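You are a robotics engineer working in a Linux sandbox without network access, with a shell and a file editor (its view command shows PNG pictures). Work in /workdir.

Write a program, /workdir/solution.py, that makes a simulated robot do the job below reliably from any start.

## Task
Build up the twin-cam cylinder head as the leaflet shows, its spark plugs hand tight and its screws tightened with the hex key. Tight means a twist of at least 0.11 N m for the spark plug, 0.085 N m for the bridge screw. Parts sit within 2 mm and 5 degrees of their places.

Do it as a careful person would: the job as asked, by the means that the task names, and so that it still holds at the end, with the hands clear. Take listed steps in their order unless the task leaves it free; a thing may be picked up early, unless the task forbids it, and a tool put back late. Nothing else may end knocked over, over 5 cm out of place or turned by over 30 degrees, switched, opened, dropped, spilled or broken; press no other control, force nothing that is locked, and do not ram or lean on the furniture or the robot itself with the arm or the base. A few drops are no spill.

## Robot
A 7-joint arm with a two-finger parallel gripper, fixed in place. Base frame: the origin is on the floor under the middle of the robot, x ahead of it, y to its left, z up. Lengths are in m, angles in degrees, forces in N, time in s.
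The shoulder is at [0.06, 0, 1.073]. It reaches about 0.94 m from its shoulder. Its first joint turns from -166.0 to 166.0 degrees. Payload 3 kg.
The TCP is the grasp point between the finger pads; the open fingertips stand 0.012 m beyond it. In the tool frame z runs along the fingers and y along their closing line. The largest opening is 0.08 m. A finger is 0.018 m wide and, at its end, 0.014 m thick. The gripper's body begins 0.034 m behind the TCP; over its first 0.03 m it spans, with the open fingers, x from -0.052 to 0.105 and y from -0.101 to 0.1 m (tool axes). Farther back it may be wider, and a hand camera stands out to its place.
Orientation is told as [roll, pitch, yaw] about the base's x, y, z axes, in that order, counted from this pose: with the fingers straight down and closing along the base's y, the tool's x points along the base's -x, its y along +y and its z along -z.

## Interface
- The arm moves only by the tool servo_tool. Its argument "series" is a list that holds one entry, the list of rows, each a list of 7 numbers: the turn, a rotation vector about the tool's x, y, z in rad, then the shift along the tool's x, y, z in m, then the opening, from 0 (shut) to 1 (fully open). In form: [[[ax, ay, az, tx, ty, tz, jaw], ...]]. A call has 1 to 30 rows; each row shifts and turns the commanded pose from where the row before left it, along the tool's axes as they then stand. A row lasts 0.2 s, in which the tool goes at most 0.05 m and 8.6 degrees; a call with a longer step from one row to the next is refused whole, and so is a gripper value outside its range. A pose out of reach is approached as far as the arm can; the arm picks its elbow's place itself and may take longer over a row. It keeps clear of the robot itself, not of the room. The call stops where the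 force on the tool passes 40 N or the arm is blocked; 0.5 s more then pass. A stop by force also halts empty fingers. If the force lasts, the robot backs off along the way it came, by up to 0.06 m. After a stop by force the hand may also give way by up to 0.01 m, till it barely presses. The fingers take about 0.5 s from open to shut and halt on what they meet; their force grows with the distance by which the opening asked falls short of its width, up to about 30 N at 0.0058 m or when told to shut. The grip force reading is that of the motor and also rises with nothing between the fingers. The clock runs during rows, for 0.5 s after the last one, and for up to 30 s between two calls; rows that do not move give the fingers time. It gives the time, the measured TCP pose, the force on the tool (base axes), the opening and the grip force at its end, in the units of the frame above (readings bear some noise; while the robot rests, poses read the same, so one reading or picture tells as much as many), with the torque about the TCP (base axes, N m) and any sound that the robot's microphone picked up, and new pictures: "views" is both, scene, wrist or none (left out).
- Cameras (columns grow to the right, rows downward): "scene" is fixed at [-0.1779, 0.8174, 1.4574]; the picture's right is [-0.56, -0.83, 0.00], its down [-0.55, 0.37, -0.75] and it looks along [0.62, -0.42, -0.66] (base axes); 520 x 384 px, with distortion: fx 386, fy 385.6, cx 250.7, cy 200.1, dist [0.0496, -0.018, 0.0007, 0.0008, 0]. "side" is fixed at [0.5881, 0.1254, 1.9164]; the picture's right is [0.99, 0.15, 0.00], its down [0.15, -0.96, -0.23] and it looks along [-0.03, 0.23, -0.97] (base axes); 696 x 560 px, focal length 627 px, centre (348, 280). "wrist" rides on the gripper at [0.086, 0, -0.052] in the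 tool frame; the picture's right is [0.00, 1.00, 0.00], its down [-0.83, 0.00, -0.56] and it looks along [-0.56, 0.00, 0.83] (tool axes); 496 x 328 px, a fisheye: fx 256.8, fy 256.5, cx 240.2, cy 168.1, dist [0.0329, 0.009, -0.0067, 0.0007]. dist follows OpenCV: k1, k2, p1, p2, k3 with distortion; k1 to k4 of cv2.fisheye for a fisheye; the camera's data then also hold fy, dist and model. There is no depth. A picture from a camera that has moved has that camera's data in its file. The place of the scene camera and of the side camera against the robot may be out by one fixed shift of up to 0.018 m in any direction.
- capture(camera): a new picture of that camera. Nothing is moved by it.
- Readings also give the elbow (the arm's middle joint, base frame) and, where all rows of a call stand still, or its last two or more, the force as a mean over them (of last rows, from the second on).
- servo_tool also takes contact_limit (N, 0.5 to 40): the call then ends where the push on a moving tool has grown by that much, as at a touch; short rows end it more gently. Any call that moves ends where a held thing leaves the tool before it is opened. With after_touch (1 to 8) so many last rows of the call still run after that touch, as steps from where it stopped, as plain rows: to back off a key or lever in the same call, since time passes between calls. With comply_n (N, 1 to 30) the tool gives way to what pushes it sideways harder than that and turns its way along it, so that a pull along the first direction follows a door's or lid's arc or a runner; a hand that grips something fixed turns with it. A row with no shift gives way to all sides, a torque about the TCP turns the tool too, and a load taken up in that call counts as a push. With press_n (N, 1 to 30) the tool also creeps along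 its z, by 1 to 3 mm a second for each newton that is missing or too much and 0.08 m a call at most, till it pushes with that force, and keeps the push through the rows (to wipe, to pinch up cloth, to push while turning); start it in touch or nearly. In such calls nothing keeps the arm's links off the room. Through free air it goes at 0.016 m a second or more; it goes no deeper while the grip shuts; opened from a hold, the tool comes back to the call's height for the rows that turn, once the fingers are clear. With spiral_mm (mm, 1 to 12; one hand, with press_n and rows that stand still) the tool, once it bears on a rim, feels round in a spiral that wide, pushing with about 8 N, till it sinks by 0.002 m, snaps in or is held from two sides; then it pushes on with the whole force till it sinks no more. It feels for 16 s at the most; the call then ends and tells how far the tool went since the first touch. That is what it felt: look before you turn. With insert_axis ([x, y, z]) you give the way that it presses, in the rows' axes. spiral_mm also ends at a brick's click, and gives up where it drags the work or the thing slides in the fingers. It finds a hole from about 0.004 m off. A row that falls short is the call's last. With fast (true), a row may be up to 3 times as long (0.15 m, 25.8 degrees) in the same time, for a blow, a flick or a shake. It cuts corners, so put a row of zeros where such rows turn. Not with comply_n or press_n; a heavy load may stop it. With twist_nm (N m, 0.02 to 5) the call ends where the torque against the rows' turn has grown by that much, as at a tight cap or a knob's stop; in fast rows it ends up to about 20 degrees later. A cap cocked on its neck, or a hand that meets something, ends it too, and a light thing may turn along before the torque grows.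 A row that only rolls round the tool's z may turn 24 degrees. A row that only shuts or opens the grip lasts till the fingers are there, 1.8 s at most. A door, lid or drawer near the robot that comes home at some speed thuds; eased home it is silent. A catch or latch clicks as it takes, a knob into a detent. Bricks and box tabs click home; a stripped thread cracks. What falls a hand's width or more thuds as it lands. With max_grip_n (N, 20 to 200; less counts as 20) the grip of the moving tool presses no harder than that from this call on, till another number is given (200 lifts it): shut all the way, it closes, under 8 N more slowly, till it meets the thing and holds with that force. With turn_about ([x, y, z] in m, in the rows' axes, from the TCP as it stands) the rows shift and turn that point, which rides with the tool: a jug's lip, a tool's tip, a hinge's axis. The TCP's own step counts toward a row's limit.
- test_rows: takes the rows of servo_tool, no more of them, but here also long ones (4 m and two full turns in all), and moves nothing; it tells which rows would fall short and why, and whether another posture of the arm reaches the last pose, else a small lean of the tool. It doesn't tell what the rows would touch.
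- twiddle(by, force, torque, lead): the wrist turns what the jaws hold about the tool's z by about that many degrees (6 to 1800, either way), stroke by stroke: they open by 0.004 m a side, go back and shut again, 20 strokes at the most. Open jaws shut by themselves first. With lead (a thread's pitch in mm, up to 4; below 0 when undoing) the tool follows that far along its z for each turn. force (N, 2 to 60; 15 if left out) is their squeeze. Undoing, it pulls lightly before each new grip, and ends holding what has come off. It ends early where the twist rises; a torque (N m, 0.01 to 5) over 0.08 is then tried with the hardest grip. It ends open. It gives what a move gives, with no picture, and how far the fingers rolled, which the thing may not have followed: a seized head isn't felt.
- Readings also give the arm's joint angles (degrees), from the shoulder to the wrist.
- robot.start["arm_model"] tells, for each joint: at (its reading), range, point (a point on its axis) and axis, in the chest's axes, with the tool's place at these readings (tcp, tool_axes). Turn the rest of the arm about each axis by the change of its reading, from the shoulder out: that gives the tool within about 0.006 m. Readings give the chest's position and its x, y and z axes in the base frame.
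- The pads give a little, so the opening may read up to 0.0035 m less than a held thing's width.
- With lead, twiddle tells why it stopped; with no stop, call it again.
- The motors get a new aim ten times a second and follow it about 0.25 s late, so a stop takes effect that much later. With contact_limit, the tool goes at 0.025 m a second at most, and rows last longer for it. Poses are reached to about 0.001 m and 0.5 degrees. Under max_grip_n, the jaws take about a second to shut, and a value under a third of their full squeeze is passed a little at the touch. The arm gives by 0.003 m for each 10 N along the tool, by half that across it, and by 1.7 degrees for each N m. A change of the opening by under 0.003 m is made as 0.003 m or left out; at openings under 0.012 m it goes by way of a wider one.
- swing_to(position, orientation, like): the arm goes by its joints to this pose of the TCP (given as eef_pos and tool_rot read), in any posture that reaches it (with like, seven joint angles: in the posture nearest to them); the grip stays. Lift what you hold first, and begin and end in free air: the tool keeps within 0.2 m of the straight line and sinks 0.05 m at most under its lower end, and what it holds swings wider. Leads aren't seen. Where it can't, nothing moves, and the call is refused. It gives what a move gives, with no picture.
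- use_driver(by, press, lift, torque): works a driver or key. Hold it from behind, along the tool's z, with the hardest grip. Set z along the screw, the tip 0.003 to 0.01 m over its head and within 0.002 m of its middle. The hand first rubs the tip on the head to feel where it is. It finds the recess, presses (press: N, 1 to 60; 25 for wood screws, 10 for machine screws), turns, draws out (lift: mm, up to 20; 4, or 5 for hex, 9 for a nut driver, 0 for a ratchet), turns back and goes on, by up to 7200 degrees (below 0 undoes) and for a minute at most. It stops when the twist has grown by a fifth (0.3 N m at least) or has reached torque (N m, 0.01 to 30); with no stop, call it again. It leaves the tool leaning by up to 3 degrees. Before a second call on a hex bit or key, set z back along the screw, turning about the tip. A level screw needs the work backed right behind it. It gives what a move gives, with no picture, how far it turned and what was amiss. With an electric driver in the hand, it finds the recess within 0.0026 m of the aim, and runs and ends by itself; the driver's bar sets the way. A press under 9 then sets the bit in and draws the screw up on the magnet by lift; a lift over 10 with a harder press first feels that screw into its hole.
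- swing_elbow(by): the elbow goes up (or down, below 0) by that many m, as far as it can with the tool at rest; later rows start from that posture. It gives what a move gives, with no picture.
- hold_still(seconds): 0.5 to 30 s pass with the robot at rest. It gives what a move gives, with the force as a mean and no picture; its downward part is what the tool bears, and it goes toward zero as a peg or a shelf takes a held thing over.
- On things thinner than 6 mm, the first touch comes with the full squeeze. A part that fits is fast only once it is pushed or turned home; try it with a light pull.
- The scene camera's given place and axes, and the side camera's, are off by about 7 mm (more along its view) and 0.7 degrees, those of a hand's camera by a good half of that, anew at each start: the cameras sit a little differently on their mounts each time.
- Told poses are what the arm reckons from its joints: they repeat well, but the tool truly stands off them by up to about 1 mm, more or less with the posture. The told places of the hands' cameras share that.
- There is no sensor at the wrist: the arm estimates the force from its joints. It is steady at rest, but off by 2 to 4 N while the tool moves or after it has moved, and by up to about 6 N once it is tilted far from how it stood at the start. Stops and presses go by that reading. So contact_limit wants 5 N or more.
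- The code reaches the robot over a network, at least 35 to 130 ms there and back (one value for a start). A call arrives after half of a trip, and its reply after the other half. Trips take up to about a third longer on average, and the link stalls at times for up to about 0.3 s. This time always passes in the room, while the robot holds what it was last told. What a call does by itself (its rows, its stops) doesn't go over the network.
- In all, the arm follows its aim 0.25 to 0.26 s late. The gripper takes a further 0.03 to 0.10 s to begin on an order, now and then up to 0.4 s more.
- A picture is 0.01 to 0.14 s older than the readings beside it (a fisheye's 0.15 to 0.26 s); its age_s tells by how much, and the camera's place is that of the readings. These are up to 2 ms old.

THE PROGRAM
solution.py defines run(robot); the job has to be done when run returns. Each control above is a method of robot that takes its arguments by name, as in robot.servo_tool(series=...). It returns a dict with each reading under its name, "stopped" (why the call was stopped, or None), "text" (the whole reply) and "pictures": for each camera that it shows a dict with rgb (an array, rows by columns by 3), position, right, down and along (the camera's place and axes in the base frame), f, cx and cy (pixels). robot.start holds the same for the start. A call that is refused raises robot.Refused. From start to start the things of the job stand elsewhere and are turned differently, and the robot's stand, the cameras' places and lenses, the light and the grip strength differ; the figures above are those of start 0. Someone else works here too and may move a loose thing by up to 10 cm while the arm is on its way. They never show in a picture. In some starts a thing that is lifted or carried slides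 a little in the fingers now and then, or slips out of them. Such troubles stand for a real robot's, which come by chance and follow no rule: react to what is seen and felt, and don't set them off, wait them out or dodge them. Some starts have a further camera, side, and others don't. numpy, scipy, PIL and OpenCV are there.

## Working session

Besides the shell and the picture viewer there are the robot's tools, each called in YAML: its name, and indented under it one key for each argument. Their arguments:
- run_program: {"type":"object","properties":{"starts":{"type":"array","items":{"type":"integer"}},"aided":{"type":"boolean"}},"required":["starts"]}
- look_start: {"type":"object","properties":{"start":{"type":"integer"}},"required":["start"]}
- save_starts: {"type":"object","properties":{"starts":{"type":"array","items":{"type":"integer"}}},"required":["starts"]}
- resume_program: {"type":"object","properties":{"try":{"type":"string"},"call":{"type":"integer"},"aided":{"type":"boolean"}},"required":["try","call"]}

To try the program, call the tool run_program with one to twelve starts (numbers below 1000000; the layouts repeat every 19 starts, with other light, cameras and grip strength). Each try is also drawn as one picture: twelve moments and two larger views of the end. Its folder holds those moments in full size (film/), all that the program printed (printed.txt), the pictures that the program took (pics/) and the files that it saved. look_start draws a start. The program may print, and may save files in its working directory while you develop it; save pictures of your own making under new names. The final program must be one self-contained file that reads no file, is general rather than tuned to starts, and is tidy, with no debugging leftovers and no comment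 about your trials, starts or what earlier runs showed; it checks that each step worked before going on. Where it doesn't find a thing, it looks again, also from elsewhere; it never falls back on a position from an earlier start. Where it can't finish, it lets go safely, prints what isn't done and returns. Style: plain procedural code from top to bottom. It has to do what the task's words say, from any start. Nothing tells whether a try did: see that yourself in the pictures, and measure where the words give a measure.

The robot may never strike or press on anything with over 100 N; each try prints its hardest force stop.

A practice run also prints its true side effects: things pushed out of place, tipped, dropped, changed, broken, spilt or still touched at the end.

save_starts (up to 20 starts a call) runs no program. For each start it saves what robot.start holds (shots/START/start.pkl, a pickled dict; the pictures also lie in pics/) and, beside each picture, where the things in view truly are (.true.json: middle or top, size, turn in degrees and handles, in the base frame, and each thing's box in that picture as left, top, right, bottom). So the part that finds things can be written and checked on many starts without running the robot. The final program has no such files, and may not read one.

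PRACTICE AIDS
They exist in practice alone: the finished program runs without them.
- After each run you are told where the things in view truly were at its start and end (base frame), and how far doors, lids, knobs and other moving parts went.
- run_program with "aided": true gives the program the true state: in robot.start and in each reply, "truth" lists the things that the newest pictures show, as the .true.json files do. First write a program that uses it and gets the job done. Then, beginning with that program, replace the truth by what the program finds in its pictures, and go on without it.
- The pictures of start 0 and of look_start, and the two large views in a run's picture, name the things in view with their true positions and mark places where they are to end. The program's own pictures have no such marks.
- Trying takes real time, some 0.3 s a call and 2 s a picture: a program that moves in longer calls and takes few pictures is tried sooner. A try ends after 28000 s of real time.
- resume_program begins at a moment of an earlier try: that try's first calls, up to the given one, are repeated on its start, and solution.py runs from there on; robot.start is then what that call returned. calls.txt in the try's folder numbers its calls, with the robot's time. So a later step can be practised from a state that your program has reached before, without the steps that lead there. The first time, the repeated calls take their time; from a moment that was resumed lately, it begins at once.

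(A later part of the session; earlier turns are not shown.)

View /tmp/end058.png

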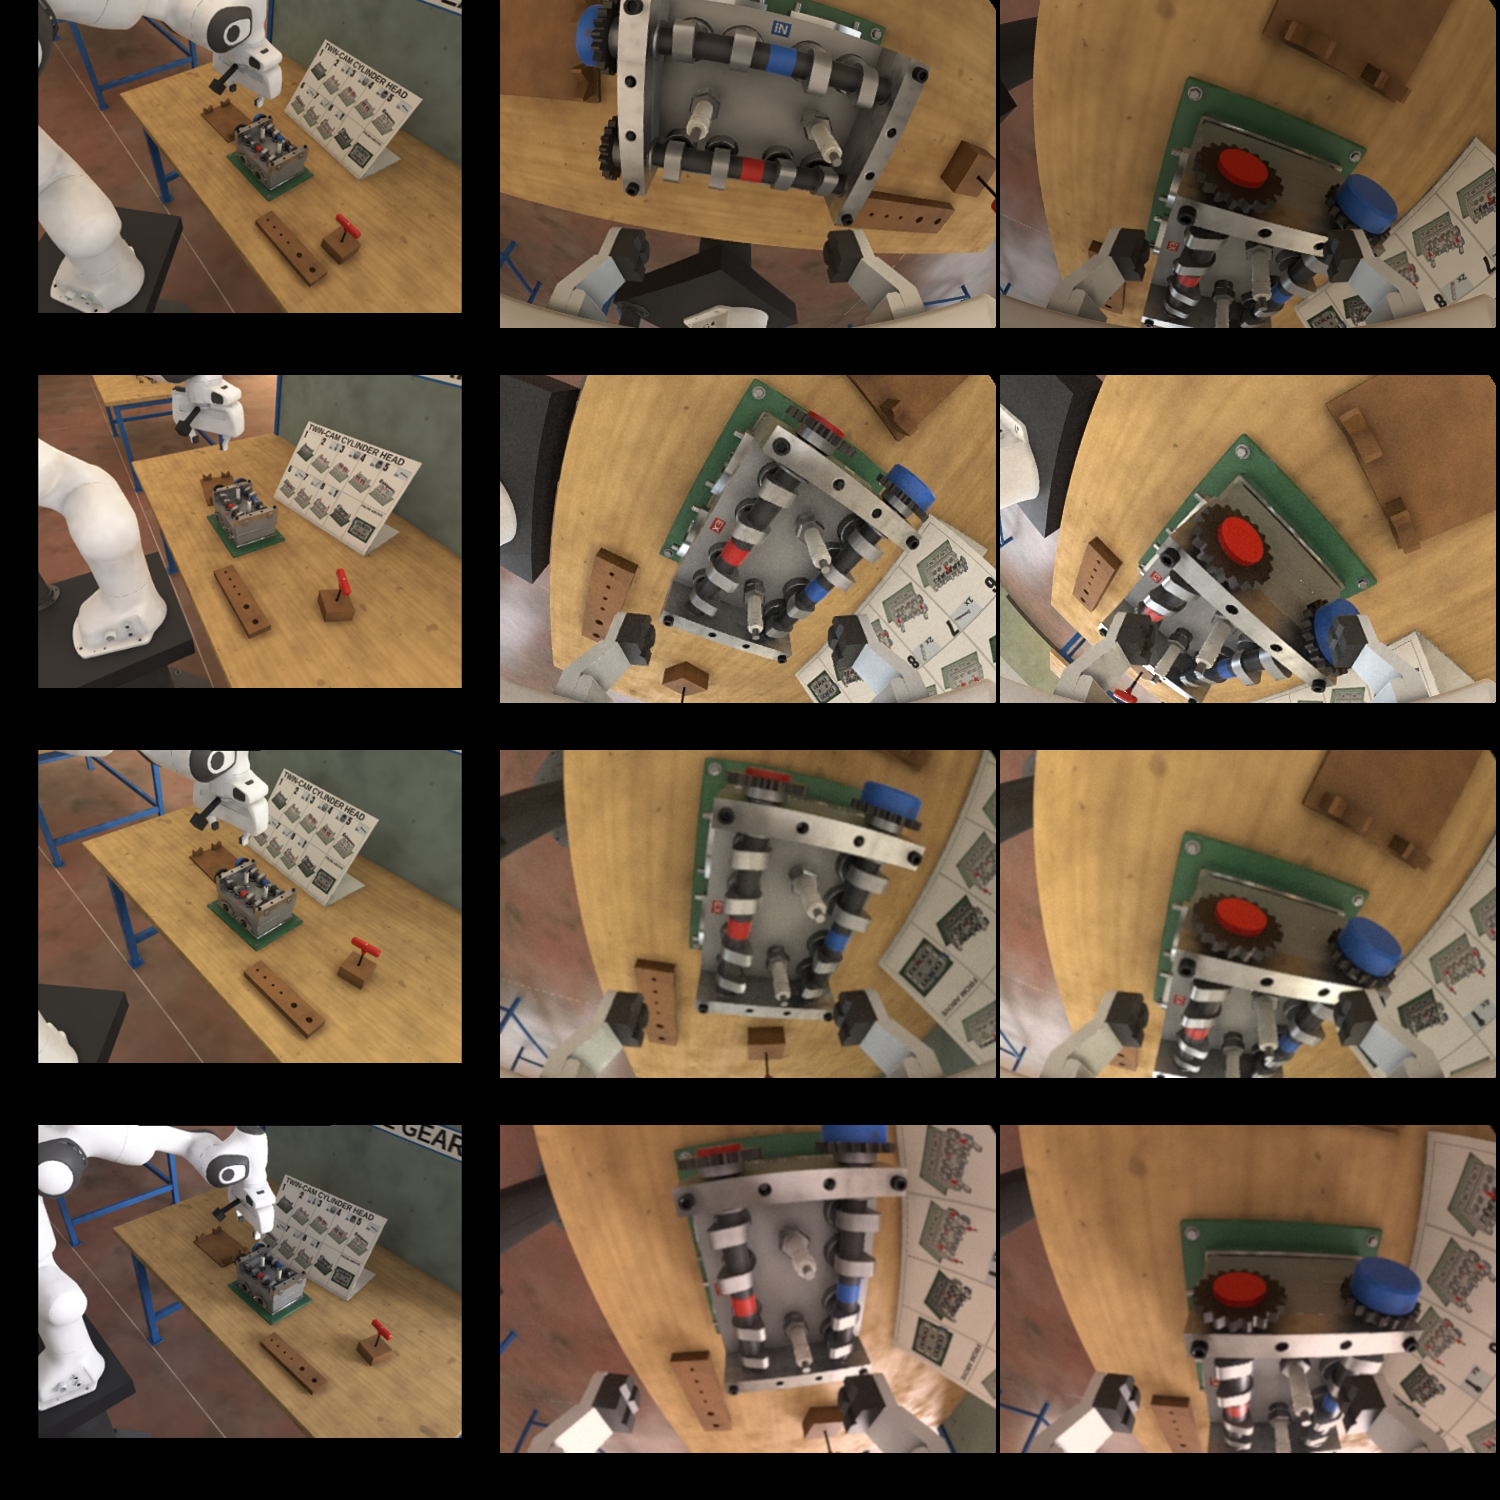

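```bash
cd /workdir; ls src; cat src/55_strays.py; diff /tmp/src_055/65_move.py src/65_move.py; diff /tmp/src_055/70_handle.py src/70_handle.py; diff /tmp/src_055/45_find_head.py src/45_find_head.py
```

```text
10_geometry.py
20_arm.py
30_edges.py
35_shapes.py
40_head.py
45_find_head.py
50_survey.py
55_strays.py
60_plan.py
65_move.py
70_handle.py
75_drag.py
80_job.py


# ---------------------------------------------------------------- finding what has fallen on to the head

def on_head(thing):
    x, y, z = apply(inverse(room['head']), middle_of(thing['kind'], thing['pose']))
    return abs(x) < 0.13 and abs(y) < 0.1 and z > -0.01


def change_between(before, cam):
    """The difference between two pictures of the head from one place, without the parts that are known to be on it."""
    pixels = np.indices(cam['clear'].shape)[::-1].transpose(1, 2, 0)
    pixels = project(before, on_level(cam, pixels, room['head'][2, 3]))
    old, new = sample(before['rgb'], pixels) + 20, cam['rgb'] + 20
    clear = cam['clear'] * (sample(before['clear'], pixels) > 0.99)
    for thing in filter(on_head, things):
        clear[covered(cam, thing['kind'], thing['pose'], 3)] = 0
    old *= np.median((new / old)[covered(cam, 'head', room['head'], 0) & (clear > 0)], 0)
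    changed = np.clip(np.abs(cv2.GaussianBlur(np.log(new / old), (0, 0), 1)).max(2) / 0.2 - 0.2, 0, 1)
    return dict(cam, rgb=new - old, clear=clear, colours=(changed * clear)[..., None])


def stray_pose(views, kind):
    """The pose of a round thing that fits these differences best. The search runs in a frame with x along its axis."""
    middle, backdrop = middle_of(kind, np.eye(4)), [box((-60, -200, -200), (-50, 200, 200), STEEL)]
    marks = outline_of(SHAPES[kind], middle + 0.15 * X, Z, [(backdrop, np.eye(4))])
    marks, within = marks[::1 + len(marks) // 70], turn(Y, 90) @ shift(-middle)
    points, lowest = 0.8 * apply(within, marks[::2, :3]), room['head'][2, 3] + 0.6 * corners_of(kind)[:, 0].max()

    def rate(poses):
        scores = 0.1 * votes(views, 0, poses, points) - 500 * np.maximum(lowest - poses[:, 2, 3], 0)
        for view in views:
            _, y, z = np.einsum('nij,ni->jn', poses[:, :3, :3], view['pose'][:3, 3] - poses[:, :3, 3])
            facing = poses.copy()
            facing[:, :3, :3] @= Rotation.from_rotvec(np.arctan2(y, -z)[:, None] * X).as_matrix()
            scores += edge_strength(view, marks, facing @ within).mean(1)
        return scores

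    spots = apply(room['head'], np.mgrid[-100:101:5, -80:81:5, 5:60:5].reshape(3, -1).T / 1000)
    places = np.array([shift(spot) for spot in spots])
    places = places[np.argsort(-votes(views, 0, places, np.clip(points, -0.008, 0.008)))[:300]]
    pose = best_rated(places, rate, np.random.default_rng(0))
    return pose @ turn(Z, 180 * (kind == 'large tappet' and pose[2, 0] < 0)) @ within       # its ends look alike


def search_head(kind):
    """Look for a round thing on the head, by comparing that with the pictures of it that were taken at first."""
    views = []
    for before in room['bare head']:
        travel(before['reading'], DECK + 0.1)
        views.append(change_between(mount_camera(before), look()))
    thing = dict(kind=kind, pose=stray_pose(views, kind), fitted=False)
    if refit(views, thing, 0.003, 6, (4, 2.5, 2)) * shown(views, thing) > 0.45:
        things.append(thing)
117a118,119
>         if thing['kind'] in missing() and thing['kind'] in ROUND:
>             search_head(thing['kind'])
336,340d335
< def on_head(thing):
<     x, y, z = apply(inverse(room['head']), middle_of(thing['kind'], thing['pose']))
<     return abs(x) < 0.13 and abs(y) < 0.1 and z > -0.01
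< 
< 
40a41
>     room['bare head'] = cams[1:6]
```

```bash
cd /workdir; cat src/50_survey.py; cat dev/d1.py dev/d2.py dev/drop2.py
```

```text
# ---------------------------------------------------------------- finding things on the bench

def lying(height, pitch):
    return shift(0, 0, height) @ turn(Y, pitch)


# A bridge may fall on any of its four sides; it is turned over by way of standing on end.
SIDES = np.array([lying(0.009, roll) @ shift(0, 0, -0.009) for roll in range(0, 360, 90)])
ON_END = shift(0, 0, 0.072) @ turn(X, 90) @ shift(0, 0, -0.009)

# For each kind, in the order of the search: how many there are, and the ways in which it rests on the bench.
STOCK = {
    'leaflet': (1, [shift(0, 0, 0)]),
    'key': (1, [shift(0, 0, 0.112), shift(0, 0, 0.0082) @ turn(X, 87)]),
    'inlet cam': (1, [shift(0, 0, 0.036), lying(0.018, 4)]),
    'exhaust cam': (1, [shift(0, 0, 0.036), lying(0.018, 4)]),
    'block': (1, [shift(0, 0, 0)]),
    'rack': (1, [shift(0, 0, 0)]),
    'bridge': (2, list(SIDES[:2])),
    'plug': (2, [lying(0.010, 90) @ shift(0, 0, -0.038)]),
    'large tappet': (4, [shift(0, 0, 0), lying(0.015, 90) @ shift(0, 0, -0.012)]),
    'small tappet': (4, [shift(0, 0, 0), lying(0.013, 90) @ shift(0, 0, -0.012), lying(0.024, 180)]),
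    'screw': (4, [lying(0.0043, 84) @ shift(0, 0, -0.0155), lying(0.0306, 180)]),
    'stand': (1, [shift(0, 0, 0)]),
}
CAMS = 'inlet cam', 'exhaust cam'
TAPPETS = 'large tappet', 'small tappet'
RODS = 'plug', 'screw'
ROUND = TAPPETS + RODS


def hues(rgb):
    """Redness, blueness and brightness, on a log scale."""
    level = np.log(rgb + 2)
    return level[..., 0] - level[..., 1], level[..., 2] - level[..., 1], level.mean(-1)


def learn_wood(cams):
    spots = apply(room['head'], grid(0.5, 0.15, 0.005) - [0, 0.04, DECK])
    seen = [sample(cam['rgb'], project(cam, spots))[sample(cam['clear'], project(cam, spots)) > 0.99] for cam in cams]
    red, blue, _ = hues(np.vstack(seen))
    yellowish = (blue < -0.2) & (red > 0.05) & (red < 0.5)
    room['wood'] = np.percentile(red[yellowish], 40), np.median(blue[yellowish])


def sort_colours(cam):
    """One layer for each colour, told against the bench's wood; all are zero where the picture does not count."""
    red, blue, light = hues(cv2.GaussianBlur(cam['rgb'], (0, 0), 0.6))
    red, blue = red - room['wood'][0], blue - room['wood'][1]
    wooden = np.hypot(red, blue) < 0.06
    light = light - (np.clip(np.median(light[wooden]), 4.3, 5.0) if wooden.sum() > 2000 else 4.7)
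    grey, lit, dark = blue - red > 0.28, light > -1.3, light < -1.05
    label = np.select([red > 0.5, lit & (blue > 0.65), lit & (red < -0.38) & (blue < 0.28), dark & (blue - red < -0.2),
                       dark | (grey & (light < -0.55)), grey, blue > 0.15, red > 0.07],
                      [RED, BLUE, GREEN, SHADE, BLACK, STEEL, FLOOR, BROWN], WOOD)
    cam['colours'] = np.eye(len(COLOURS), dtype=np.float32)[label] * cam['clear'][..., None]


def blank_out(cams, thing, spared=(BROWN, GREEN)):
    """Take a thing that is known out of the pictures' colour layers. Bases, on which others may lie, are spared."""
    for cam in cams:
        cam['colours'][covered(cam, thing['kind'], thing['pose'], 1, spared)] = 0


def colour_map(cams, spots):
    """The share of each colour at a grid of points, from the pictures that look most squarely down on them."""
    votes = np.zeros(spots.shape[:2] + (len(COLOURS),), np.float32)
    for cam in cams:
        square = np.clip(-unit(spots - cam['pose'][:3, 3])[..., 2], 0, 1)
        rows, columns = np.flatnonzero((square > 0.55).any(1)), np.flatnonzero((square > 0.55).any(0))
        if len(rows):
            part = np.s_[rows[0]:rows[-1] + 1, columns[0]:columns[-1] + 1]
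            votes[part] += sample(cam['colours'], project(cam, spots[part])) * square[part][..., None] ** 12
    return votes / (votes.sum(2, keepdims=True) + 0.002)


def top_view(kind, rest, step):
    """A resting thing from above, as weights for its colours and for the rim around it, and its mean height."""
    corners = apply(rest, corners_of(kind))
    half = step * np.ceil((np.linalg.norm(corners[:, :2], axis=1).max() + 0.007) / step)
    above = grid(half, half, step) + Z
    far, colour = cast(SHAPES[kind], apply(inverse(rest), above), -rest[2, :3])
    inside = np.isfinite(far)
    if kind == 'leaflet':
        inside &= above[..., 1] < 0.03
    colour[(colour == WHITE) | (colour == MIRROR)] = STEEL
    gap = step * cv2.distanceTransform(np.uint8(~inside), cv2.DIST_L2, 3)
    layers = {c: inside & (colour == c) for c in np.unique(colour[inside])}
    layers['rim'] = (gap > 0.0025) & (gap < 0.007) & ~np.isfinite(far)
    total = sum(layer.sum() ** 0.5 for layer in layers.values())
    return {c: np.float32(layer / layer.sum() ** 0.5 / total) for c, layer in layers.items()}, np.mean(1 - far[inside])


def on_bases(spots):
    """Points on the bench, raised on to the head's plate, the block or the rack where one of those stands there."""
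    above, falls = spots + 0.1 * Z, np.full(spots.shape[:-1], 0.1)
    for base in of_kind('head') + of_kind('block') + of_kind('rack'):
        falls = np.minimum(falls, cast(SHAPES[base['kind']][:1], apply(inverse(base['pose']), above), -Z)[0])
    return above - falls[..., None] * Z


def likely_poses(cams, kind, zone):
    """Where the pictures look like a thing of this kind, as scores and poses, the best first."""
    found, step = [], 0.0015 if size_of(kind) < 0.1 else 0.003
    for rest in STOCK[kind][1]:
        layers, height = top_view(kind, rest, step)
        spots = apply(zone['pose'], grid(*zone['half'], step))
        spots = on_bases(spots) if kind == 'screw' else spots
        shares = colour_map(cams, spots + height * Z)
        unknown = 1 - shares.sum(2)
        shares[..., BLACK] += shares[..., SHADE] * (kind != 'screw')        # a strip of shaded wood has a screw's size
        maps = {c: shares[..., c] for c in layers if c != 'rim'}
        bases = 0 if BROWN in maps else shares[..., BROWN] + 0.5 * shares[..., FLOOR]
        maps['rim'] = shares[..., WOOD] + shares[..., GREEN] + bases
        size = len(layers['rim'])
        best, best_yaw = np.zeros(unknown.shape), np.zeros(unknown.shape)
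        yaws = range(-20, 21, 2) if kind == 'leaflet' else range(0, 360, 10 if size_of(kind) < 0.1 else 4)
        for yaw in [0] if kind in ROUND and abs(rest[2, 2]) > 0.9 else yaws:
            turned = cv2.getRotationMatrix2D((size // 2, size // 2), -yaw, 1)
            score = sum(cv2.filter2D(maps[c] + 0.5 * unknown, -1, cv2.warpAffine(layer, turned, (size, size)))
                        for c, layer in layers.items())
            best_yaw[score > best] = yaw
            best = np.maximum(best, score)
        for _ in range(STOCK[kind][0] + 3):
            row, column = np.unravel_index(best.argmax(), best.shape)
            spot = shift(spots[row, column]) @ frame(zone['pose'][:3, :3])
            found.append((best[row, column], spot @ turn(Z, best_yaw[row, column]) @ rest))
            cv2.circle(best, (int(column), int(row)), 8, 0, -1)
    return sorted(found, key=lambda item: -item[0])


def best_views(cams, kind, pose):
    """Up to four pictures that show a thing best, without what other things hide. A second one is needed most."""
    points = apply(pose, corners_of(kind)[::3])[None]
    views = [dict(cam, clear=cam['colours'].sum(2)) for cam in cams]
    merits = [sample(view['clear'], project(view, points)).mean()
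              / np.linalg.norm(view['pose'][:3, 3] - pose[:3, 3]) ** 2 for view in views]
    return [views[i] for i, share in zip(np.argsort(merits)[::-1], (0, 0.18, 0.35, 0.35))
            if merits[i] > share * max(merits)]


def upright(kind, pose):
    """A round thing's pose, turned about its own axis so that its y axis is level."""
    if kind not in ROUND:
        return pose
    down = -pose[2, :3] if abs(pose[2, 2]) < 0.9 else pose[0, :3]
    return pose @ turn(Z, heading(down))


def refit(views, thing, rise=0.0002, tilt=0.1, reaches=(6, 4, 2.5, 2)):
    """Set a thing's pose by its outline, and tell how well that fits. Its height and tilt may be out by so much."""
    kind, pose = thing['kind'], thing['pose']
    pose, share = fit_pose(views, outline_among(thing, pose), pose, (0.005, 0.005, rise, tilt, tilt, 5), reaches,
                           shift(middle_of(kind, pose)))
    thing['pose'] = upright(kind, pose)
    return share


def fit_roll(views, thing, rolls):
    """Turn a camshaft about its axis so that its lobes stand as the pictures show them."""
    tries = []
    for roll in rolls:
        pose = thing['pose'] @ turn(X, roll)
        outline = outline_among(thing, pose)

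        def lobes(eye):
            marks = outline(eye)
            return marks[(abs(marks[:, 0]) < 0.07) & (np.hypot(marks[:, 1], marks[:, 2]) > 0.0115)]

        tries.append(fit_pose(views, lobes, pose, (1e-4, 1e-4, 1e-4, 8, 0.01, 0.01), (3, 2), pose))
    thing['pose'] = max(tries, key=lambda item: item[1])[0]


def lies_flat(thing):
    """Whether there is bare bench under all of a thing."""
    return headroom(relief(0.001, thing), thing['pose'][None], surface_of(thing['kind'])) > apply(
        thing['pose'], surface_of(thing['kind']))[:, 2].min() - room['bench'] - 0.001


def gap_under(thing):
    """How far a thing's lowest points are over what lies beneath them; below zero if they are sunk into it."""
    points = apply(thing['pose'], corners_of(thing['kind']))
    above = points[points[:, 2] < points[:, 2].min() + 0.001] + 0.012 * Z
    falls = [cast(SHAPES[other['kind']], apply(inverse(other['pose']), above), -other['pose'][2, :3])[0].min()
             for other in things if other is not thing and other is not arm['load']]
    return min(above[:, 2].min() - room['bench'], *falls) - 0.012


def own_outline(view, thing):
    return outline_of(SHAPES[thing['kind']], apply(inverse(thing['pose']), view['pose'][:3, 3]), thing['pose'][2, :3])


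def rough_fit(views, thing):
    """Shift a thing's pose, and tip that of a lying rod, to where its outline lies on the strongest edges."""
    kind, pose = thing['kind'], thing['pose']
    middle, rod = shift(middle_of(kind, pose)), kind in RODS and abs(pose[2, 2]) < 0.5
    tipped = [middle @ turn(pose[:3, 1], tip) @ inverse(middle) @ pose for tip in ((0, -15, 15) if rod else (0,))]
    steps = np.mgrid[-7.5:8:1.5, -7.5:8:1.5, -3:np.clip(3 - 1000 * gap_under(thing), 7, 24):1.5].reshape(3, -1).T / 1000
    poses = np.repeat(tipped, len(steps), 0)
    poses[:, :3, 3] += np.tile(steps, (len(tipped), 1))
    outlines = [(view, own_outline(view, thing)) for view in views]
    scores = sum(edge_strength(view, marks[::1 + len(marks) // 80], poses).mean(1) for view, marks in outlines)
    thing['pose'] = poses[np.argmax(scores)]


def shown(views, thing):
    """One if the pictures show enough of a thing's outline, and less if it is mostly hidden."""
    outline, pose = outline_among(thing, thing['pose']), thing['pose']
    marks = [outline(apply(inverse(pose), view['pose'][:3, 3])) for view in views]
    seen = sum(sample(view['clear'], project(view, apply(pose, some[None, :, :3]))).sum()
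               for view, some in zip(views, marks) if len(some))
    return min(1, seen / sum(len(own_outline(view, thing)) for view in views) / 0.5)


def locate(views, thing):
    """A thing's exact pose from several pictures, and how well its outline fits."""
    kind, first = thing['kind'], thing['pose']
    if kind not in GRIPS:
        return refit(views, thing)
    if kind == 'bridge' and abs(first[2, 1]) < 0.5:
        first = max(first @ SIDES, key=lambda pose: refit(views, dict(thing, pose=pose), reaches=(9, 6, 4, 2)))
    tries = []
    for coarse in (False, True):
        thing['pose'] = first
        if coarse:
            rough_fit(views, thing)
        tries.append((refit(views, thing, 0.003, 6, (9, 6, 4, 2.5, 2)[coarse:]) * shown(views, thing), thing['pose']))
        if tries[-1][0] > 0.8:
            break
    share, thing['pose'] = max(tries, key=lambda item: item[0])
    if kind in CAMS:
        fit_roll(views, thing, range(0, 360, 20))
    if kind in CAMS or kind == 'key' and first[2, 2] > 0.9:
        return refit(views, thing, 0.001, 3)
    start, end = (middle_of(kind, pose) * [1, 1, 0] for pose in (first, thing['pose']))
    yaw = heading((thing['pose'] @ inverse(first))[:3, 0])
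    flat = dict(thing, pose=shift(end) @ turn(Z, yaw) @ shift(-start) @ first)
    flat_share = refit(views, flat) * shown(views, flat)
    on_end = kind == 'screw' and first[2, 2] < -0.9
    if flat_share > share - 0.15 or abs(gap_under(thing)) > 0.003 or on_end or kind == 'screw' and lies_flat(thing):
        share, thing['pose'] = flat_share, flat['pose']
    return 0.0 if on_end and not lies_flat(thing) else share


def of_kind(kind):
    return [thing for thing in things if thing['kind'] == kind]


def missing():
    return [kind for kind in STOCK if len(of_kind(kind)) < STOCK[kind][0]]


def add_thing(cams, thing):
    things.append(thing)
    blank_out(cams, thing)


def forget(thing):
    things[:] = [other for other in things if other is not thing]


def is_new(kind, pose):
    return kind in missing() and all(np.linalg.norm(middle_of(kind, pose) - middle_of(kind, other['pose'])) > 0.01
                                     for other in of_kind(kind))


def votes(cams, colour, poses, points):
    """For each pose, how many pictures show a colour at its points, less those that show another."""
    points = points @ poses[:, :3, :3].transpose(0, 2, 1) + poses[:, None, :3, 3]
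    return sum(sample(2 * cam['colours'][..., colour] - cam['clear'], project(cam, points)).mean(1) for cam in cams)


def best_rated(poses, rate, chance):
    """Try poses at random near these places, ever closer to the best ones so far."""
    for spread in (3, 3, *np.geomspace(1, 0.04, 12)):
        poses = chance.choice(poses, 6000)
        poses[:, :3, :3] @= Rotation.from_rotvec(spread * chance.normal(0, (3, 0.5, 0.5), (6000, 3))).as_matrix()
        poses[:, :3, 3] += chance.normal(0, 0.005 * min(spread, 1), (6000, 3))
        poses = poses[np.argsort(-rate(poses))[:100]]
    return poses[0]


def strewn_key(cams):
    """The likeliest pose of a key that rests in any way at all, with its handle on red and its shaft on black."""
    chance, poses, centre = np.random.default_rng(0), np.tile(np.eye(4), (30000, 1, 1)), np.zeros((1, 3))
    spots = np.vstack([on_level(cam, 4 * np.argwhere(cam['colours'][::4, ::4, RED])[:, ::-1], room['bench'] + height)
                       for cam in cams for height in np.arange(0.004, 0.17, 0.005)] + [centre])
    poses[:, :3, 3] = chance.choice(spots, len(poses))
    poses = poses[(votes(cams, RED, poses, centre) > 1.5) & (headroom(relief(0.008), poses, centre) > 0.003)]
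    handle, shaft = np.mgrid[-32:33:8, -5:6:10, -6:7:12].reshape(3, -1).T / 1000, np.linspace(0.3 * TIP, TIP, 12)

    def rate(poses):
        sunk = np.clip(room['bench'] - (poses[:, 2, :3] @ corners_of('key').T).min(1) - poses[:, 2, 3], 0, 1)
        return votes(cams, RED, poses, handle) + 0.5 * votes(cams, BLACK, poses, shaft) - 100 * sunk

    return best_rated(poses, rate, chance) if len(poses) else None


def find_strewn_key(cams):
    for cam in cams:
        sort_colours(cam)
    key = dict(kind='key', pose=strewn_key(cams), fitted=False)
    views = [] if key['pose'] is None else best_views(cams, 'key', key['pose'])
    if len(views) > 1 and refit(views, key, 0.004, 8) * shown(views, key) > 0.6:
        things.append(key)


def search(cams, zone, guesses=()):
    """Look through pictures for all that is missing. Guesses are things that may still be where they were."""
    for cam in cams:
        sort_colours(cam)
    for thing in things:
        if thing is not arm['load']:
            blank_out(cams, thing)
    for kind in missing():
        if kind == 'stand':
            for base in of_kind('block') + of_kind('rack'):
                blank_out(cams, base, ())
        poses = [pose for score, pose in likely_poses(cams, kind, zone) if score > (0.55 if kind in CAMS else 0.62)]
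        poses += [thing['pose'] for thing in guesses if thing['kind'] == kind]
        for needed in (0.7, 0.45):      # the plainest matches are taken first
            for pose in poses:
                if is_new(kind, pose):
                    thing, views = dict(kind=kind, pose=pose, fitted=False), best_views(cams, kind, pose)
                    fits = len(views) > (kind in GRIPS) and (locate(views, thing) > needed or kind == 'leaflet')
                    if fits and is_new(kind, thing['pose']):
                        add_thing(cams, thing)
    if 'key' in missing():
        find_strewn_key([dict(cam) for cam in cams])


def overhead(target, height):
    """An easy tool pose whose camera looks down on a point, as squarely as it can."""
    ways = np.array([(spin, lean) for spin in (0, 180) for lean in (-34, -20, 0, 20, 34, 50)])
    views = [viewpoint(target, height, *way) for way in ways]
    joints, reached = solve_joints(views)
    slant = np.array([angle((view @ room['mount'])[:3, 2], -Z) for view in views])
    costs = slant / 15 + 6 * strain(joints) + abs(ways[:, 0] - spin_of(arm['pose'])) / 300 + 100 * ~reached
    return views[costs.argmin()]


def survey(rows):
    """Pictures from above of the bench, along rows of (y, height, x's) in the head's frame."""
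    cams = []
    for y, height, xs in rows:
        for x in xs:
            spot = apply(room['head'], (x, y, -DECK))
            if radius(spot) < 0.98:
                spot -= unit((spot - SHOULDER) * [1, 1, 0]) * max(0, radius(spot) - 0.85)
                view = overhead(spot, height)
                spare = min(view[2, 3] - room['bench'] - 0.16,
                            headroom(relief(0.02), view[None], hand_points())[0] - 0.03)
                travel(shift(0, 0, max(0, -spare)) @ view, 0.17)
                cams.append(look())
    return cams


FIRST_ROWS = [(-0.17, 0.27, np.linspace(-0.51, 0.51, 7)), (-0.02, 0.35, (0.42, 0.25, -0.25, -0.42)),
              (0.12, 0.27, np.linspace(-0.51, 0.51, 7))]
SECOND_ROWS = [(y, 0.22, np.linspace(-0.56, 0.56, 8)) for y in (-0.24, -0.06, 0.17)]
import sys; sys.path.insert(0,'/workdir/dev')
from lib import *
import lib
NAME={'plug':'spark plug'}
def show(v):
    h = inverse(room['head']) @ v
    return '<%.1f %.1f %.1f|%.2f %.2f %.2f>' % (*(h[:3, 3] * 1000), *h[:3, 2])
def cases(run):
    L=open('/workdir/runs/'+run+'log.txt').read().split('\n')
    ends=[int(l.split()[0]) for l in L if 'VIEWS' in l]; kinds=[l.split('DROPPED ')[1] for l in L if 'DROPPED' in l]
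    ns=sorted(int(f[-8:-4]) for f in glob.glob('/workdir/runs/'+run+'c0*.pkl'))
    sets=[[n for n in ns if n<=e][-5:] for e in ends]
    def truth(s):
        out=[]
        for n in s:
            for t in pickle.load(open('/workdir/runs/%sc%04d.pkl'%(run,n),'rb'))[2]:
                if 'centre' in t and not any(np.allclose(t['centre'],o['centre'],atol=0.002) for o in out): out.append(t)
        return out
    for k,kind in enumerate(kinds):
        old=[state(run,n) for n in sets[k]]; new=[state(run,n) for n in sets[k+1]]
        a,b=truth(sets[k]),truth(sets[k+1])
        t=[t for t in b if t['name']==NAME.get(kind,kind) and t['centre'][2]>0.8 and not any(np.allclose(t['centre'],o['centre'],atol=0.005) for o in a)]
        yield kind,old,new,t[0] if t else None
def diff(cam,before):
    pixels=np.mgrid[:cam['rgb'].shape[0],:cam['rgb'].shape[1]][::-1].transpose(1,2,0)
    old=sample(before['rgb'],project(before,on_level(cam,pixels,room['head'][2,3])))
    ratio=np.log((cv2.GaussianBlur(cam['rgb'],(0,0),1)+20)/(cv2.GaussianBlur(old,(0,0),1)+20))
    return ratio-np.median(ratio[covered(cam,'head',room['head'],0)],0)
if __name__=='__main__':
    ims=[]
    for kind,old,new,t in cases(sys.argv[1]):
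        print(kind,t,[np.round(apart(a['pose'],b['pose']),4) for a,b in zip(old,new)])
        for i in (1,3):
            d=diff(new[i],old[i])
            ims.append(np.ascontiguousarray(np.clip(new[i]['rgb'],0,255).astype(np.uint8)[::-1,::-1,::-1]))
            ims.append(np.ascontiguousarray(np.clip(128+400*d,0,255).astype(np.uint8)[::-1,::-1,::-1]))
    sheet(ims,4)
import sys; sys.path.insert(0,'/workdir/dev')
from d1 import *
import time
ims=[]
for run in sys.argv[2:]:
    for kind,old,new,t in cases('056_start%s/'%run):
        t0=time.time()
        views=[change_between(a,b) for a,b in zip(old,new)]
        th=dict(kind=kind,pose=stray_pose(views,kind),fitted=False); p0=th['pose']
        s=refit(views,th,0.003,6,(4,2.5,2)); 
        s2=refit(new,dict(th),0.001,1,(2.5,2))
        v=votes(views,0,th['pose'][None],middle_of(kind,np.eye(4))*0.2+0.8*corners_of(kind))[0]
        e=np.mean([edge_strength(w,outline_among(th,th['pose'])(apply(inverse(th['pose']),w['pose'][:3,3])),th['pose'][None]).mean() for w in views])
        err=lambda p: 'NONE' if t is None else '%s tilt %d/%d'%(np.round(1000*(middle_of(kind,p)-t['centre']),1),angle(p[:3,2],Z),t['tilt'])
        print(run,kind,show(th['pose']),'share %.2f %.2f votes %.1f edge %.2f'%(s,s2,v,e),err(p0),'->',err(th['pose']),'%.0fs'%(time.time()-t0),flush=True)
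        for i in (1,3): ims.append(label(overlay(new[i],SHAPES[kind],th['pose'],2,(190,190)),run))
sheet(ims,10,sys.argv[1])
_insert2 = insert
_D = dict(done=set(), rng=None)
def insert(tool, depth, host=None):
    k = sum(t['fitted'] for t in things) - 1
    if k in (0, 1, 3, 5, 7, 9) and k not in _D['done'] and not host:
        _D['done'].add(k)
        rng = _D['rng'] = _D['rng'] or np.random.default_rng(int(abs(room['head'][1, 3]) * 1e6))
        kind, spot, drop, depth = PARTS[k]
        for _ in range(30):
            to = apply(room['head'], (rng.uniform(-0.06, 0.06), rng.uniform(-0.035, 0.035), spot[2]))
            goal = shift(to - apply(room['head'], spot)) @ shift(0, 0, depth + 0.025 + rng.uniform(0, 0.02)) @ tool
            if headroom(relief(0.008), goal[None], np.vstack([hand_points(), fingers(0.05)]))[0] > 0.005: break
        travel(goal)
        thing = arm['load']; arm['load'] = None
        set_jaws(0.045); log('DROPPED', kind); rise(0.05)
        set_jaws(0); arm['load'] = thing
        check_grip()
    return _insert2(tool, depth, host)
def build():
    for kind, spot, drop, depth in PARTS[:10]:
        seat = room['head'] @ shift(spot)
        if not any(apart(thing['pose'], seat)[0] < 0.005 for thing in fitted(kind)):
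            install(kind, seat, drop, depth)
check_camshafts = report = return_key = lambda: None
```

```bash
cd /workdir; sed -n 70,175p src/65_move.py; grep -n "on_head" src/*; grep -n -A12 "'small tappet':" src/35_shapes.py | head -40; grep -n "^DECK" src/*; cat dev/lib.py | head -60
```

```text
    spins = np.array([abs(spin_of(view) - spin_of(arm['pose'])) for view in views])
    costs += angle(sights, facing) / (20 if n > 1 else 5) + spins / 200
    costs[headroom(maps[13], views, hand_points()) < 0.015] = np.inf
    cams, spread = [], np.full(len(views), 45.0)
    for _ in range(n):
        best = np.argmin(costs - spread / 6)
        if np.isinf(costs[best]):
            raise Trouble('there is no room to look')
        travel(views[best], 0.1)
        cams.append(look())
        spread = np.minimum(spread, angle(sights, sights[best]))
    return cams


def take_stock(rows):
    search(survey(rows), dict(pose=room['head'] @ shift(0, -0.02, -DECK), half=(0.66, 0.32)))


def is_gone(cams, thing):
    """Whether pictures that ought to show a thing's outline do not."""
    outline, pose, seen, shown = outline_among(thing, thing['pose']), thing['pose'], 0, 0
    for cam in cams:
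        marks = outline(apply(inverse(pose), cam['pose'][:3, 3]))
        if len(marks):
            seen += edge_strength(cam, marks, pose[None]).sum()
            shown += sample(cam['clear'], project(cam, apply(pose, marks[None, :, :3]))).sum()
    return shown > 30 and seen < 0.2 * shown


def look_round(place, doubted=None):
    """Look afresh at the bench round a place: forget what has gone from there, and search for all that is missing."""
    below = np.array([*place[:2], room['bench']])
    cams = pictures_of(below, 0.24 + np.clip(place[2] - room['bench'] - 0.02, 0, 0.06), 3)
    gone = []
    for thing in things:
        near = thing['kind'] != 'leaflet' and np.linalg.norm((thing['pose'][:3, 3] - below)[:2]) < 0.18
        if not thing['fitted'] and thing is not arm['load'] and (thing is doubted or near and is_gone(cams, thing)):
            gone.append(thing)
    for thing in gone:
        forget(thing)
    tall = [thing for thing in gone if middle_of(thing['kind'], thing['pose'])[2] > room['bench'] + 0.05]
    search(cams, dict(pose=shift(below), half=(0.24, 0.24)), tall)
    for thing in gone:
        if thing['kind'] in missing():
            x, y, _ = apply(inverse(room['head']), middle_of(thing['kind'], thing['pose']))
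            cams = survey([(np.clip(y + aside, -0.25, 0.15), 0.28, x + aside * np.array([-1, 1]))
                           for aside in (-0.09, 0.09)])
            search(cams, dict(pose=room['head'] @ shift(x, y, -DECK), half=(0.3, 0.3)))
        if thing['kind'] in missing() and thing['kind'] in ROUND:
            search_head(thing['kind'])


def find_again(thing):
    """A thing may not be where it was thought to be: look for it near there."""
    look_round(middle_of(thing['kind'], thing['pose']), thing)


def loose(kind):
    """The things of a kind that are not fitted. If none is known, the whole bench is searched."""
    for rows in (FIRST_ROWS, SECOND_ROWS, None):
        found = [thing for thing in of_kind(kind) if not thing['fitted']]
        if found:
            return found
        if rows is None:
            raise Lost('no %s is to be found' % kind)
        take_stock(rows)
src/55_strays.py:5:def on_head(thing):
src/55_strays.py:16:    for thing in filter(on_head, things):
src/70_handle.py:341:        strays = [thing for thing in loose(kind) if on_head(thing)][:1]
89:    'small tappet': tappet(13) + [post(23, 24.1, 9.75, BLACK)],
90-    'inlet cam': camshaft(BLUE, 14, 20, -44),
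91-    'exhaust cam': camshaft(RED, 1.5, 15, 44),
92-    'bridge': bridge(),
93-    'screw': [post(0, 24.8, 2.75, BLACK), post(24.8, 30.6, 4.8, BLACK)],
94-    'key': [solid([(x * a, *(p * size)) for x, size in ((33.2, 1), (36.7, 0.6))
95-                   for a in (-1, 1) for p in OCTAGON], RED),
96-            post(-24.5, -9, 4.5, RED, top_r=8), post(-102, -24.5, 2.6, BLACK), box((-5, -4, 9), (5, 4, 9.8), BLACK)],
97-    'stand': [box((-35, -35, 0), (35, 35, 40), BROWN)],
98-    'block': [box((-115, -30, 0), (115, 30, 20), BROWN)]
99-             + [post(19, 20.1, r, BLACK, (x, 0))
100-                for x, r in ((-95, 3.2), (-65, 3.2), (-35, 3.2), (-5, 3.2), (40, 7), (90, 7))],
101-    'rack': [box((-100, -70, 0), (100, 70, 8), BROWN)]
src/40_head.py:7:DECK = 0.082            # the deck's height over the bench
import glob, pickle, sys
import numpy as np
np.set_printoptions(suppress=True, linewidth=170)
for _f in sorted(glob.glob('/workdir/src/[0-9]*.py')):
    exec(compile(open(_f).read(), _f, 'exec'))

def load_old(f):
    c = pickle.load(open(f, 'rb')); cam = camera(c)
    cam.update(told=cam['pose'], opening=0.08, reading=frame(c['R'], c['tcp']))
    return cam

def draw(cam, items, scale=3, crop=None):
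    im = cv2.resize(np.clip(cam['rgb'], 0, 255).astype(np.uint8)[:, :, ::-1], None, fx=scale, fy=scale, interpolation=cv2.INTER_CUBIC)
    allp = []
    for pts, col in items:
        px = project(cam, pts); allp.append(px)
        for p in px:
            cv2.circle(im, tuple(np.round((p + 0.5) * scale - 0.5).astype(int)), 0 if scale < 3 else 1, col, -1)
    if crop:
        m = np.vstack(allp); c = ((m.min(0) + m.max(0)) / 2 * scale).astype(int)
        im = np.pad(im, ((crop[1], crop[1]), (crop[0], crop[0]), (0, 0)))
        c = np.clip(c, 0, [496 * scale, 328 * scale]).astype(int)
        im = im[c[1] + crop[1] // 2:c[1] + crop[1] // 2 + crop[1], c[0] + crop[0] // 2:c[0] + crop[0] // 2 + crop[0]]
    return np.ascontiguousarray(im[::-1, ::-1])

def sheet(ims, cols, out='/tmp/a.png'):
    H = max(i.shape[0] for i in ims); W = max(i.shape[1] for i in ims)
    o = np.zeros((H * ((len(ims) + cols - 1) // cols), W * cols, 3), np.uint8)
    for k, i in enumerate(ims):
        o[(k // cols) * H:(k // cols) * H + i.shape[0], (k % cols) * W:(k % cols) * W + i.shape[1]] = i
    cv2.imwrite(out, o)

def label(im, s):
    cv2.putText(im, s, (3, 13), cv2.FONT_HERSHEY_SIMPLEX, 0.45, (0, 255, 255), 1); return im

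def load(f):
    c = pickle.load(open(f, 'rb')); c['rgb'] = c['rgb'].astype(np.float32)
    return mount_camera(c)

def overlay(cam, shape, pose, scale=3, crop=None, col=(0, 255, 0)):
    m = outline_of(shape, apply(inverse(pose), cam['pose'][:3, 3]))
    return draw(cam, [(apply(pose, m[:, :3]), col)], scale, crop)

def fit_dims(cams, build, dims, pose, axes_free=(1,1,1,1,1,1), n=4, reach=(4,3,2,2)):
    """optimise pose + dims; build(dims)->shape"""
    dims = np.array(dims, float)
    for rc in reach:
        shape = build(dims); seen = []
        for cam in cams:
            eye = apply(inverse(pose), cam['pose'][:3, 3])
            m = outline_of(shape, eye)
            px, ac, _, f = find_edges(cam, m, pose, rc)
            E = np.vstack([p['edges'] for p in shape])
            # derivative of mark position wrt dims through nearest point on the perturbed outline
            D = []
            for k in range(len(dims)):
                d2 = dims.copy(); d2[k] += 0.3
                m2 = outline_of(build(d2), eye)
                dist = np.linalg.norm(m[:, None, :3] - m2[None, :, :3], axis=2) + 0.01 * (1 - np.abs(m[:, 3:6] @ m2[:, 3:6].T))
                j = dist.argmin(1); v = m2[j, :3] - m[:, :3]; v -= m[:, 3:6] * (v * m[:, 3:6]).sum(1, keepdims=True)
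```

```bash
cd /workdir; cat src/40_head.py | head -70; ls runs | grep -E "^05[67]"; for s in 260 261 266; do echo == $s; grep -n -E "DROPPED|search_head|stray|Trying" runs/057_start$s/log.txt | cut -c1-170; done
```

```text
# ---------------------------------------------------------------- the head and the hand's camera
# The head's frame: the origin is in the middle of its deck, x runs along the camshafts, away from
# their gears, and y toward the inlet side.

DECK = 0.082            # the deck's height over the bench
WALL = 0.0225           # the height of the bearing walls, and of the camshafts' axes, over the deck
WALL_X, CAM_Y, SCREW_Y, PLUG_X = 0.088, 0.043, 0.064, 0.042
BORE_X = (-0.0595, -0.0245, 0.0245, 0.0595)


def head_marks():
    marks = [ring_marks(np.array([x, side * CAM_Y, -0.0007]), r, LIGHTER, 24)
             for x in BORE_X for side, r in ((1, 0.0154), (-1, 0.0134))]
    for side in (-1, 1):
        marks.append(ring_marks(np.array([side * PLUG_X, 0, -0.0007]), 0.0072, LIGHTER, 24))
        marks.append(rectangle_marks(np.array([0, side * 0.0625, 0]), 0.0065, 0.0052,
                                     unit([1, 0.4, 0] if side > 0 else [0, 0.7, 0.7]), 0.002))
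        marks += [ring_marks(np.array([side * WALL_X, y, WALL - 0.0003]), 0.003, LIGHTER, 12)
                  for y in (-SCREW_Y, SCREW_Y)]
    return np.vstack(marks)


def pad_marks(opening):
    """Where the dark pads meet the white fingers, in the tool's frame."""
    marks = []
    for side in (-1, 1):
        y, change = side * opening / 2, side * LIGHTER
        marks += [line_marks((0.009, y + side * 0.0092, -0.004), (0.009, y + side * 0.0092, 0.007), change, 10),
                  line_marks((-0.007, y + side * 0.0085, -0.0058), (0.008, y + side * 0.0085, -0.0058), change, 10),
                  line_marks((0.009, y + side * 0.001, 0.0091), (0.009, y + side * 0.008, 0.0091), -change, 6)]
    return np.vstack(marks)


def mount_camera(cam):
    """Put a picture of the hand's camera in its true place, and mask out the hand."""
    cam['tool'] = cam['told'] @ inverse(room['told mount'])
    cam['pose'] = cam['tool'] @ room['mount']
    clear = np.zeros(cam['rgb'].shape[:2], np.uint8)
    clear[4:-4, 4:-4] = 1
    half = cam['opening'] / 2
    for side in (-1, 1):
        for lump in ([(-0.0005, -0.006), (-0.0005, 0.012), (0.015, 0.012), (0.016, -0.006)],
                     [(0.008, -0.006), (0.016, -0.006), (0.028, -0.022), (0.028, -0.04), (0, -0.04), (0.008, -0.02)]):
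            points = [(x, side * (half + y), z) for y, z in lump for x in (-0.0095, 0.0095)]
            cv2.fillConvexPoly(clear, cv2.convexHull(project(cam, apply(cam['tool'], points)).astype(np.int32)), 0)
    rim = [(-0.02, y, -0.033) for y in np.linspace(-0.11, 0.11, 23)] + [(0.03, y, -0.033) for y in (0.11, 0, -0.11)]
    cv2.fillPoly(clear, [project(cam, apply(cam['tool'], rim)).astype(np.int32)], 0)
    cam['clear'] = cv2.erode(clear, np.ones((3, 3), np.uint8)).astype(np.float32)
    return cam


def look():
    """A picture from the hand's camera, with the arm at rest. Empty fingers are opened, and a load is masked out."""
    rows = 2
    if not arm['load'] and arm['jaw'] < 1 and headroom(relief(0.004), arm['pose'][None], fingers(0.08))[0] > 0.002:
        arm['jaw'], rows = 1.0, 4
    cam = camera(send(still(rows), views='wrist')['pictures']['wrist'])
    cam.update(told=cam['pose'], opening=arm['opening'], reading=arm['pose'])
    mount_camera(cam)
    if arm['load']:
        cam['clear'][covered(cam, arm['load']['kind'], cam['tool'] @ arm['held'], 4)] = 0
    return cam


def spot_green_plate(cam):
    """Where a picture shows the head's green base plate, or None."""
    r, g, b = cv2.GaussianBlur(cam['rgb'], (0, 0), 0.8).transpose(2, 0, 1)
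    pixels = np.argwhere((g > 1.25 * r) & (g > 1.1 * b) & (g > 20))[:, ::-1]
056_start260
056_start261
056_start262
056_start264
056_start265
056_start267
057_start260
057_start261
057_start262
057_start266
057_start267
== 260
116:  64   173    DROPPED plug
117:  66   176    PRINT Trying again: the plug has slipped out of the fingers
130:  81   213          search_head plug
183: 143   494    DROPPED plug
184: 145   497    PRINT Trying again: the plug has slipped out of the fingers
246: 208   759    DROPPED large tappet
247: 210   762    PRINT Trying again: the large tappet has slipped out of the fingers
302: 226   803          search_head large tappet
364: 305   986    DROPPED large tappet
365: 307   989    PRINT Trying again: the large tappet has slipped out of the fingers
444: 323  1030          search_head large tappet
510: 406  1222    DROPPED small tappet
511: 408  1225    PRINT Trying again: the small tappet has slipped out of the fingers
572: 424  1267          search_head small tappet
672: 462  1412            search_head small tappet
675: 467  1429    PRINT Trying again: the arm did not get there: None
== 261
162:  83   227    DROPPED plug
163:  85   230    PRINT Trying again: the plug has slipped out of the fingers
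190: 104   276          search_head plug
262: 187   615    DROPPED plug
263: 189   618    PRINT Trying again: the plug has slipped out of the fingers
276: 204   654          search_head plug
349: 289   978    DROPPED large tappet
350: 291   981    PRINT Trying again: the large tappet has slipped out of the fingers
387: 306  1017          search_head large tappet
453: 332  1094            search_head large tappet
515: 415  1286    DROPPED large tappet
516: 417  1289    PRINT Trying again: the large tappet has slipped out of the fingers
571: 433  1330          search_head large tappet
635: 515  1517    DROPPED small tappet
636: 517  1520    PRINT Trying again: the small tappet has slipped out of the fingers
709: 532  1557          search_head small tappet
774: 615  1758    DROPPED small tappet
775: 617  1760    PRINT Trying again: the small tappet has slipped out of the fingers
824: 634  1814          search_head small tappet
872: 661  1902            search_head small tappet
914: 690  2001            search_head small tappet
== 266
148:  60   161    DROPPED plug
149:  62   164    PRINT Trying again: the plug has slipped out of the fingers
174:  77   202          search_head plug
243: 155   526    DROPPED plug
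244: 157   528    PRINT Trying again: the plug has slipped out of the fingers
275: 173   572          search_head plug
345: 259   894    DROPPED large tappet
346: 261   897    PRINT Trying again: the large tappet has slipped out of the fingers
437: 277   940          search_head large tappet
497: 365  1152    DROPPED large tappet
498: 367  1155    PRINT Trying again: the large tappet has slipped out of the fingers
577: 383  1197          search_head large tappet
657: 487  1459    DROPPED small tappet
658: 489  1462    PRINT Trying again: the small tappet has slipped out of the fingers
697: 519  1536    PRINT Trying again: the arm met something
824: 630  1850            search_head small tappet
863: 694  2025    DROPPED small tappet
864: 696  2028    PRINT Trying again: the small tappet has slipped out of the fingers
925: 713  2075          search_head small tappet
```

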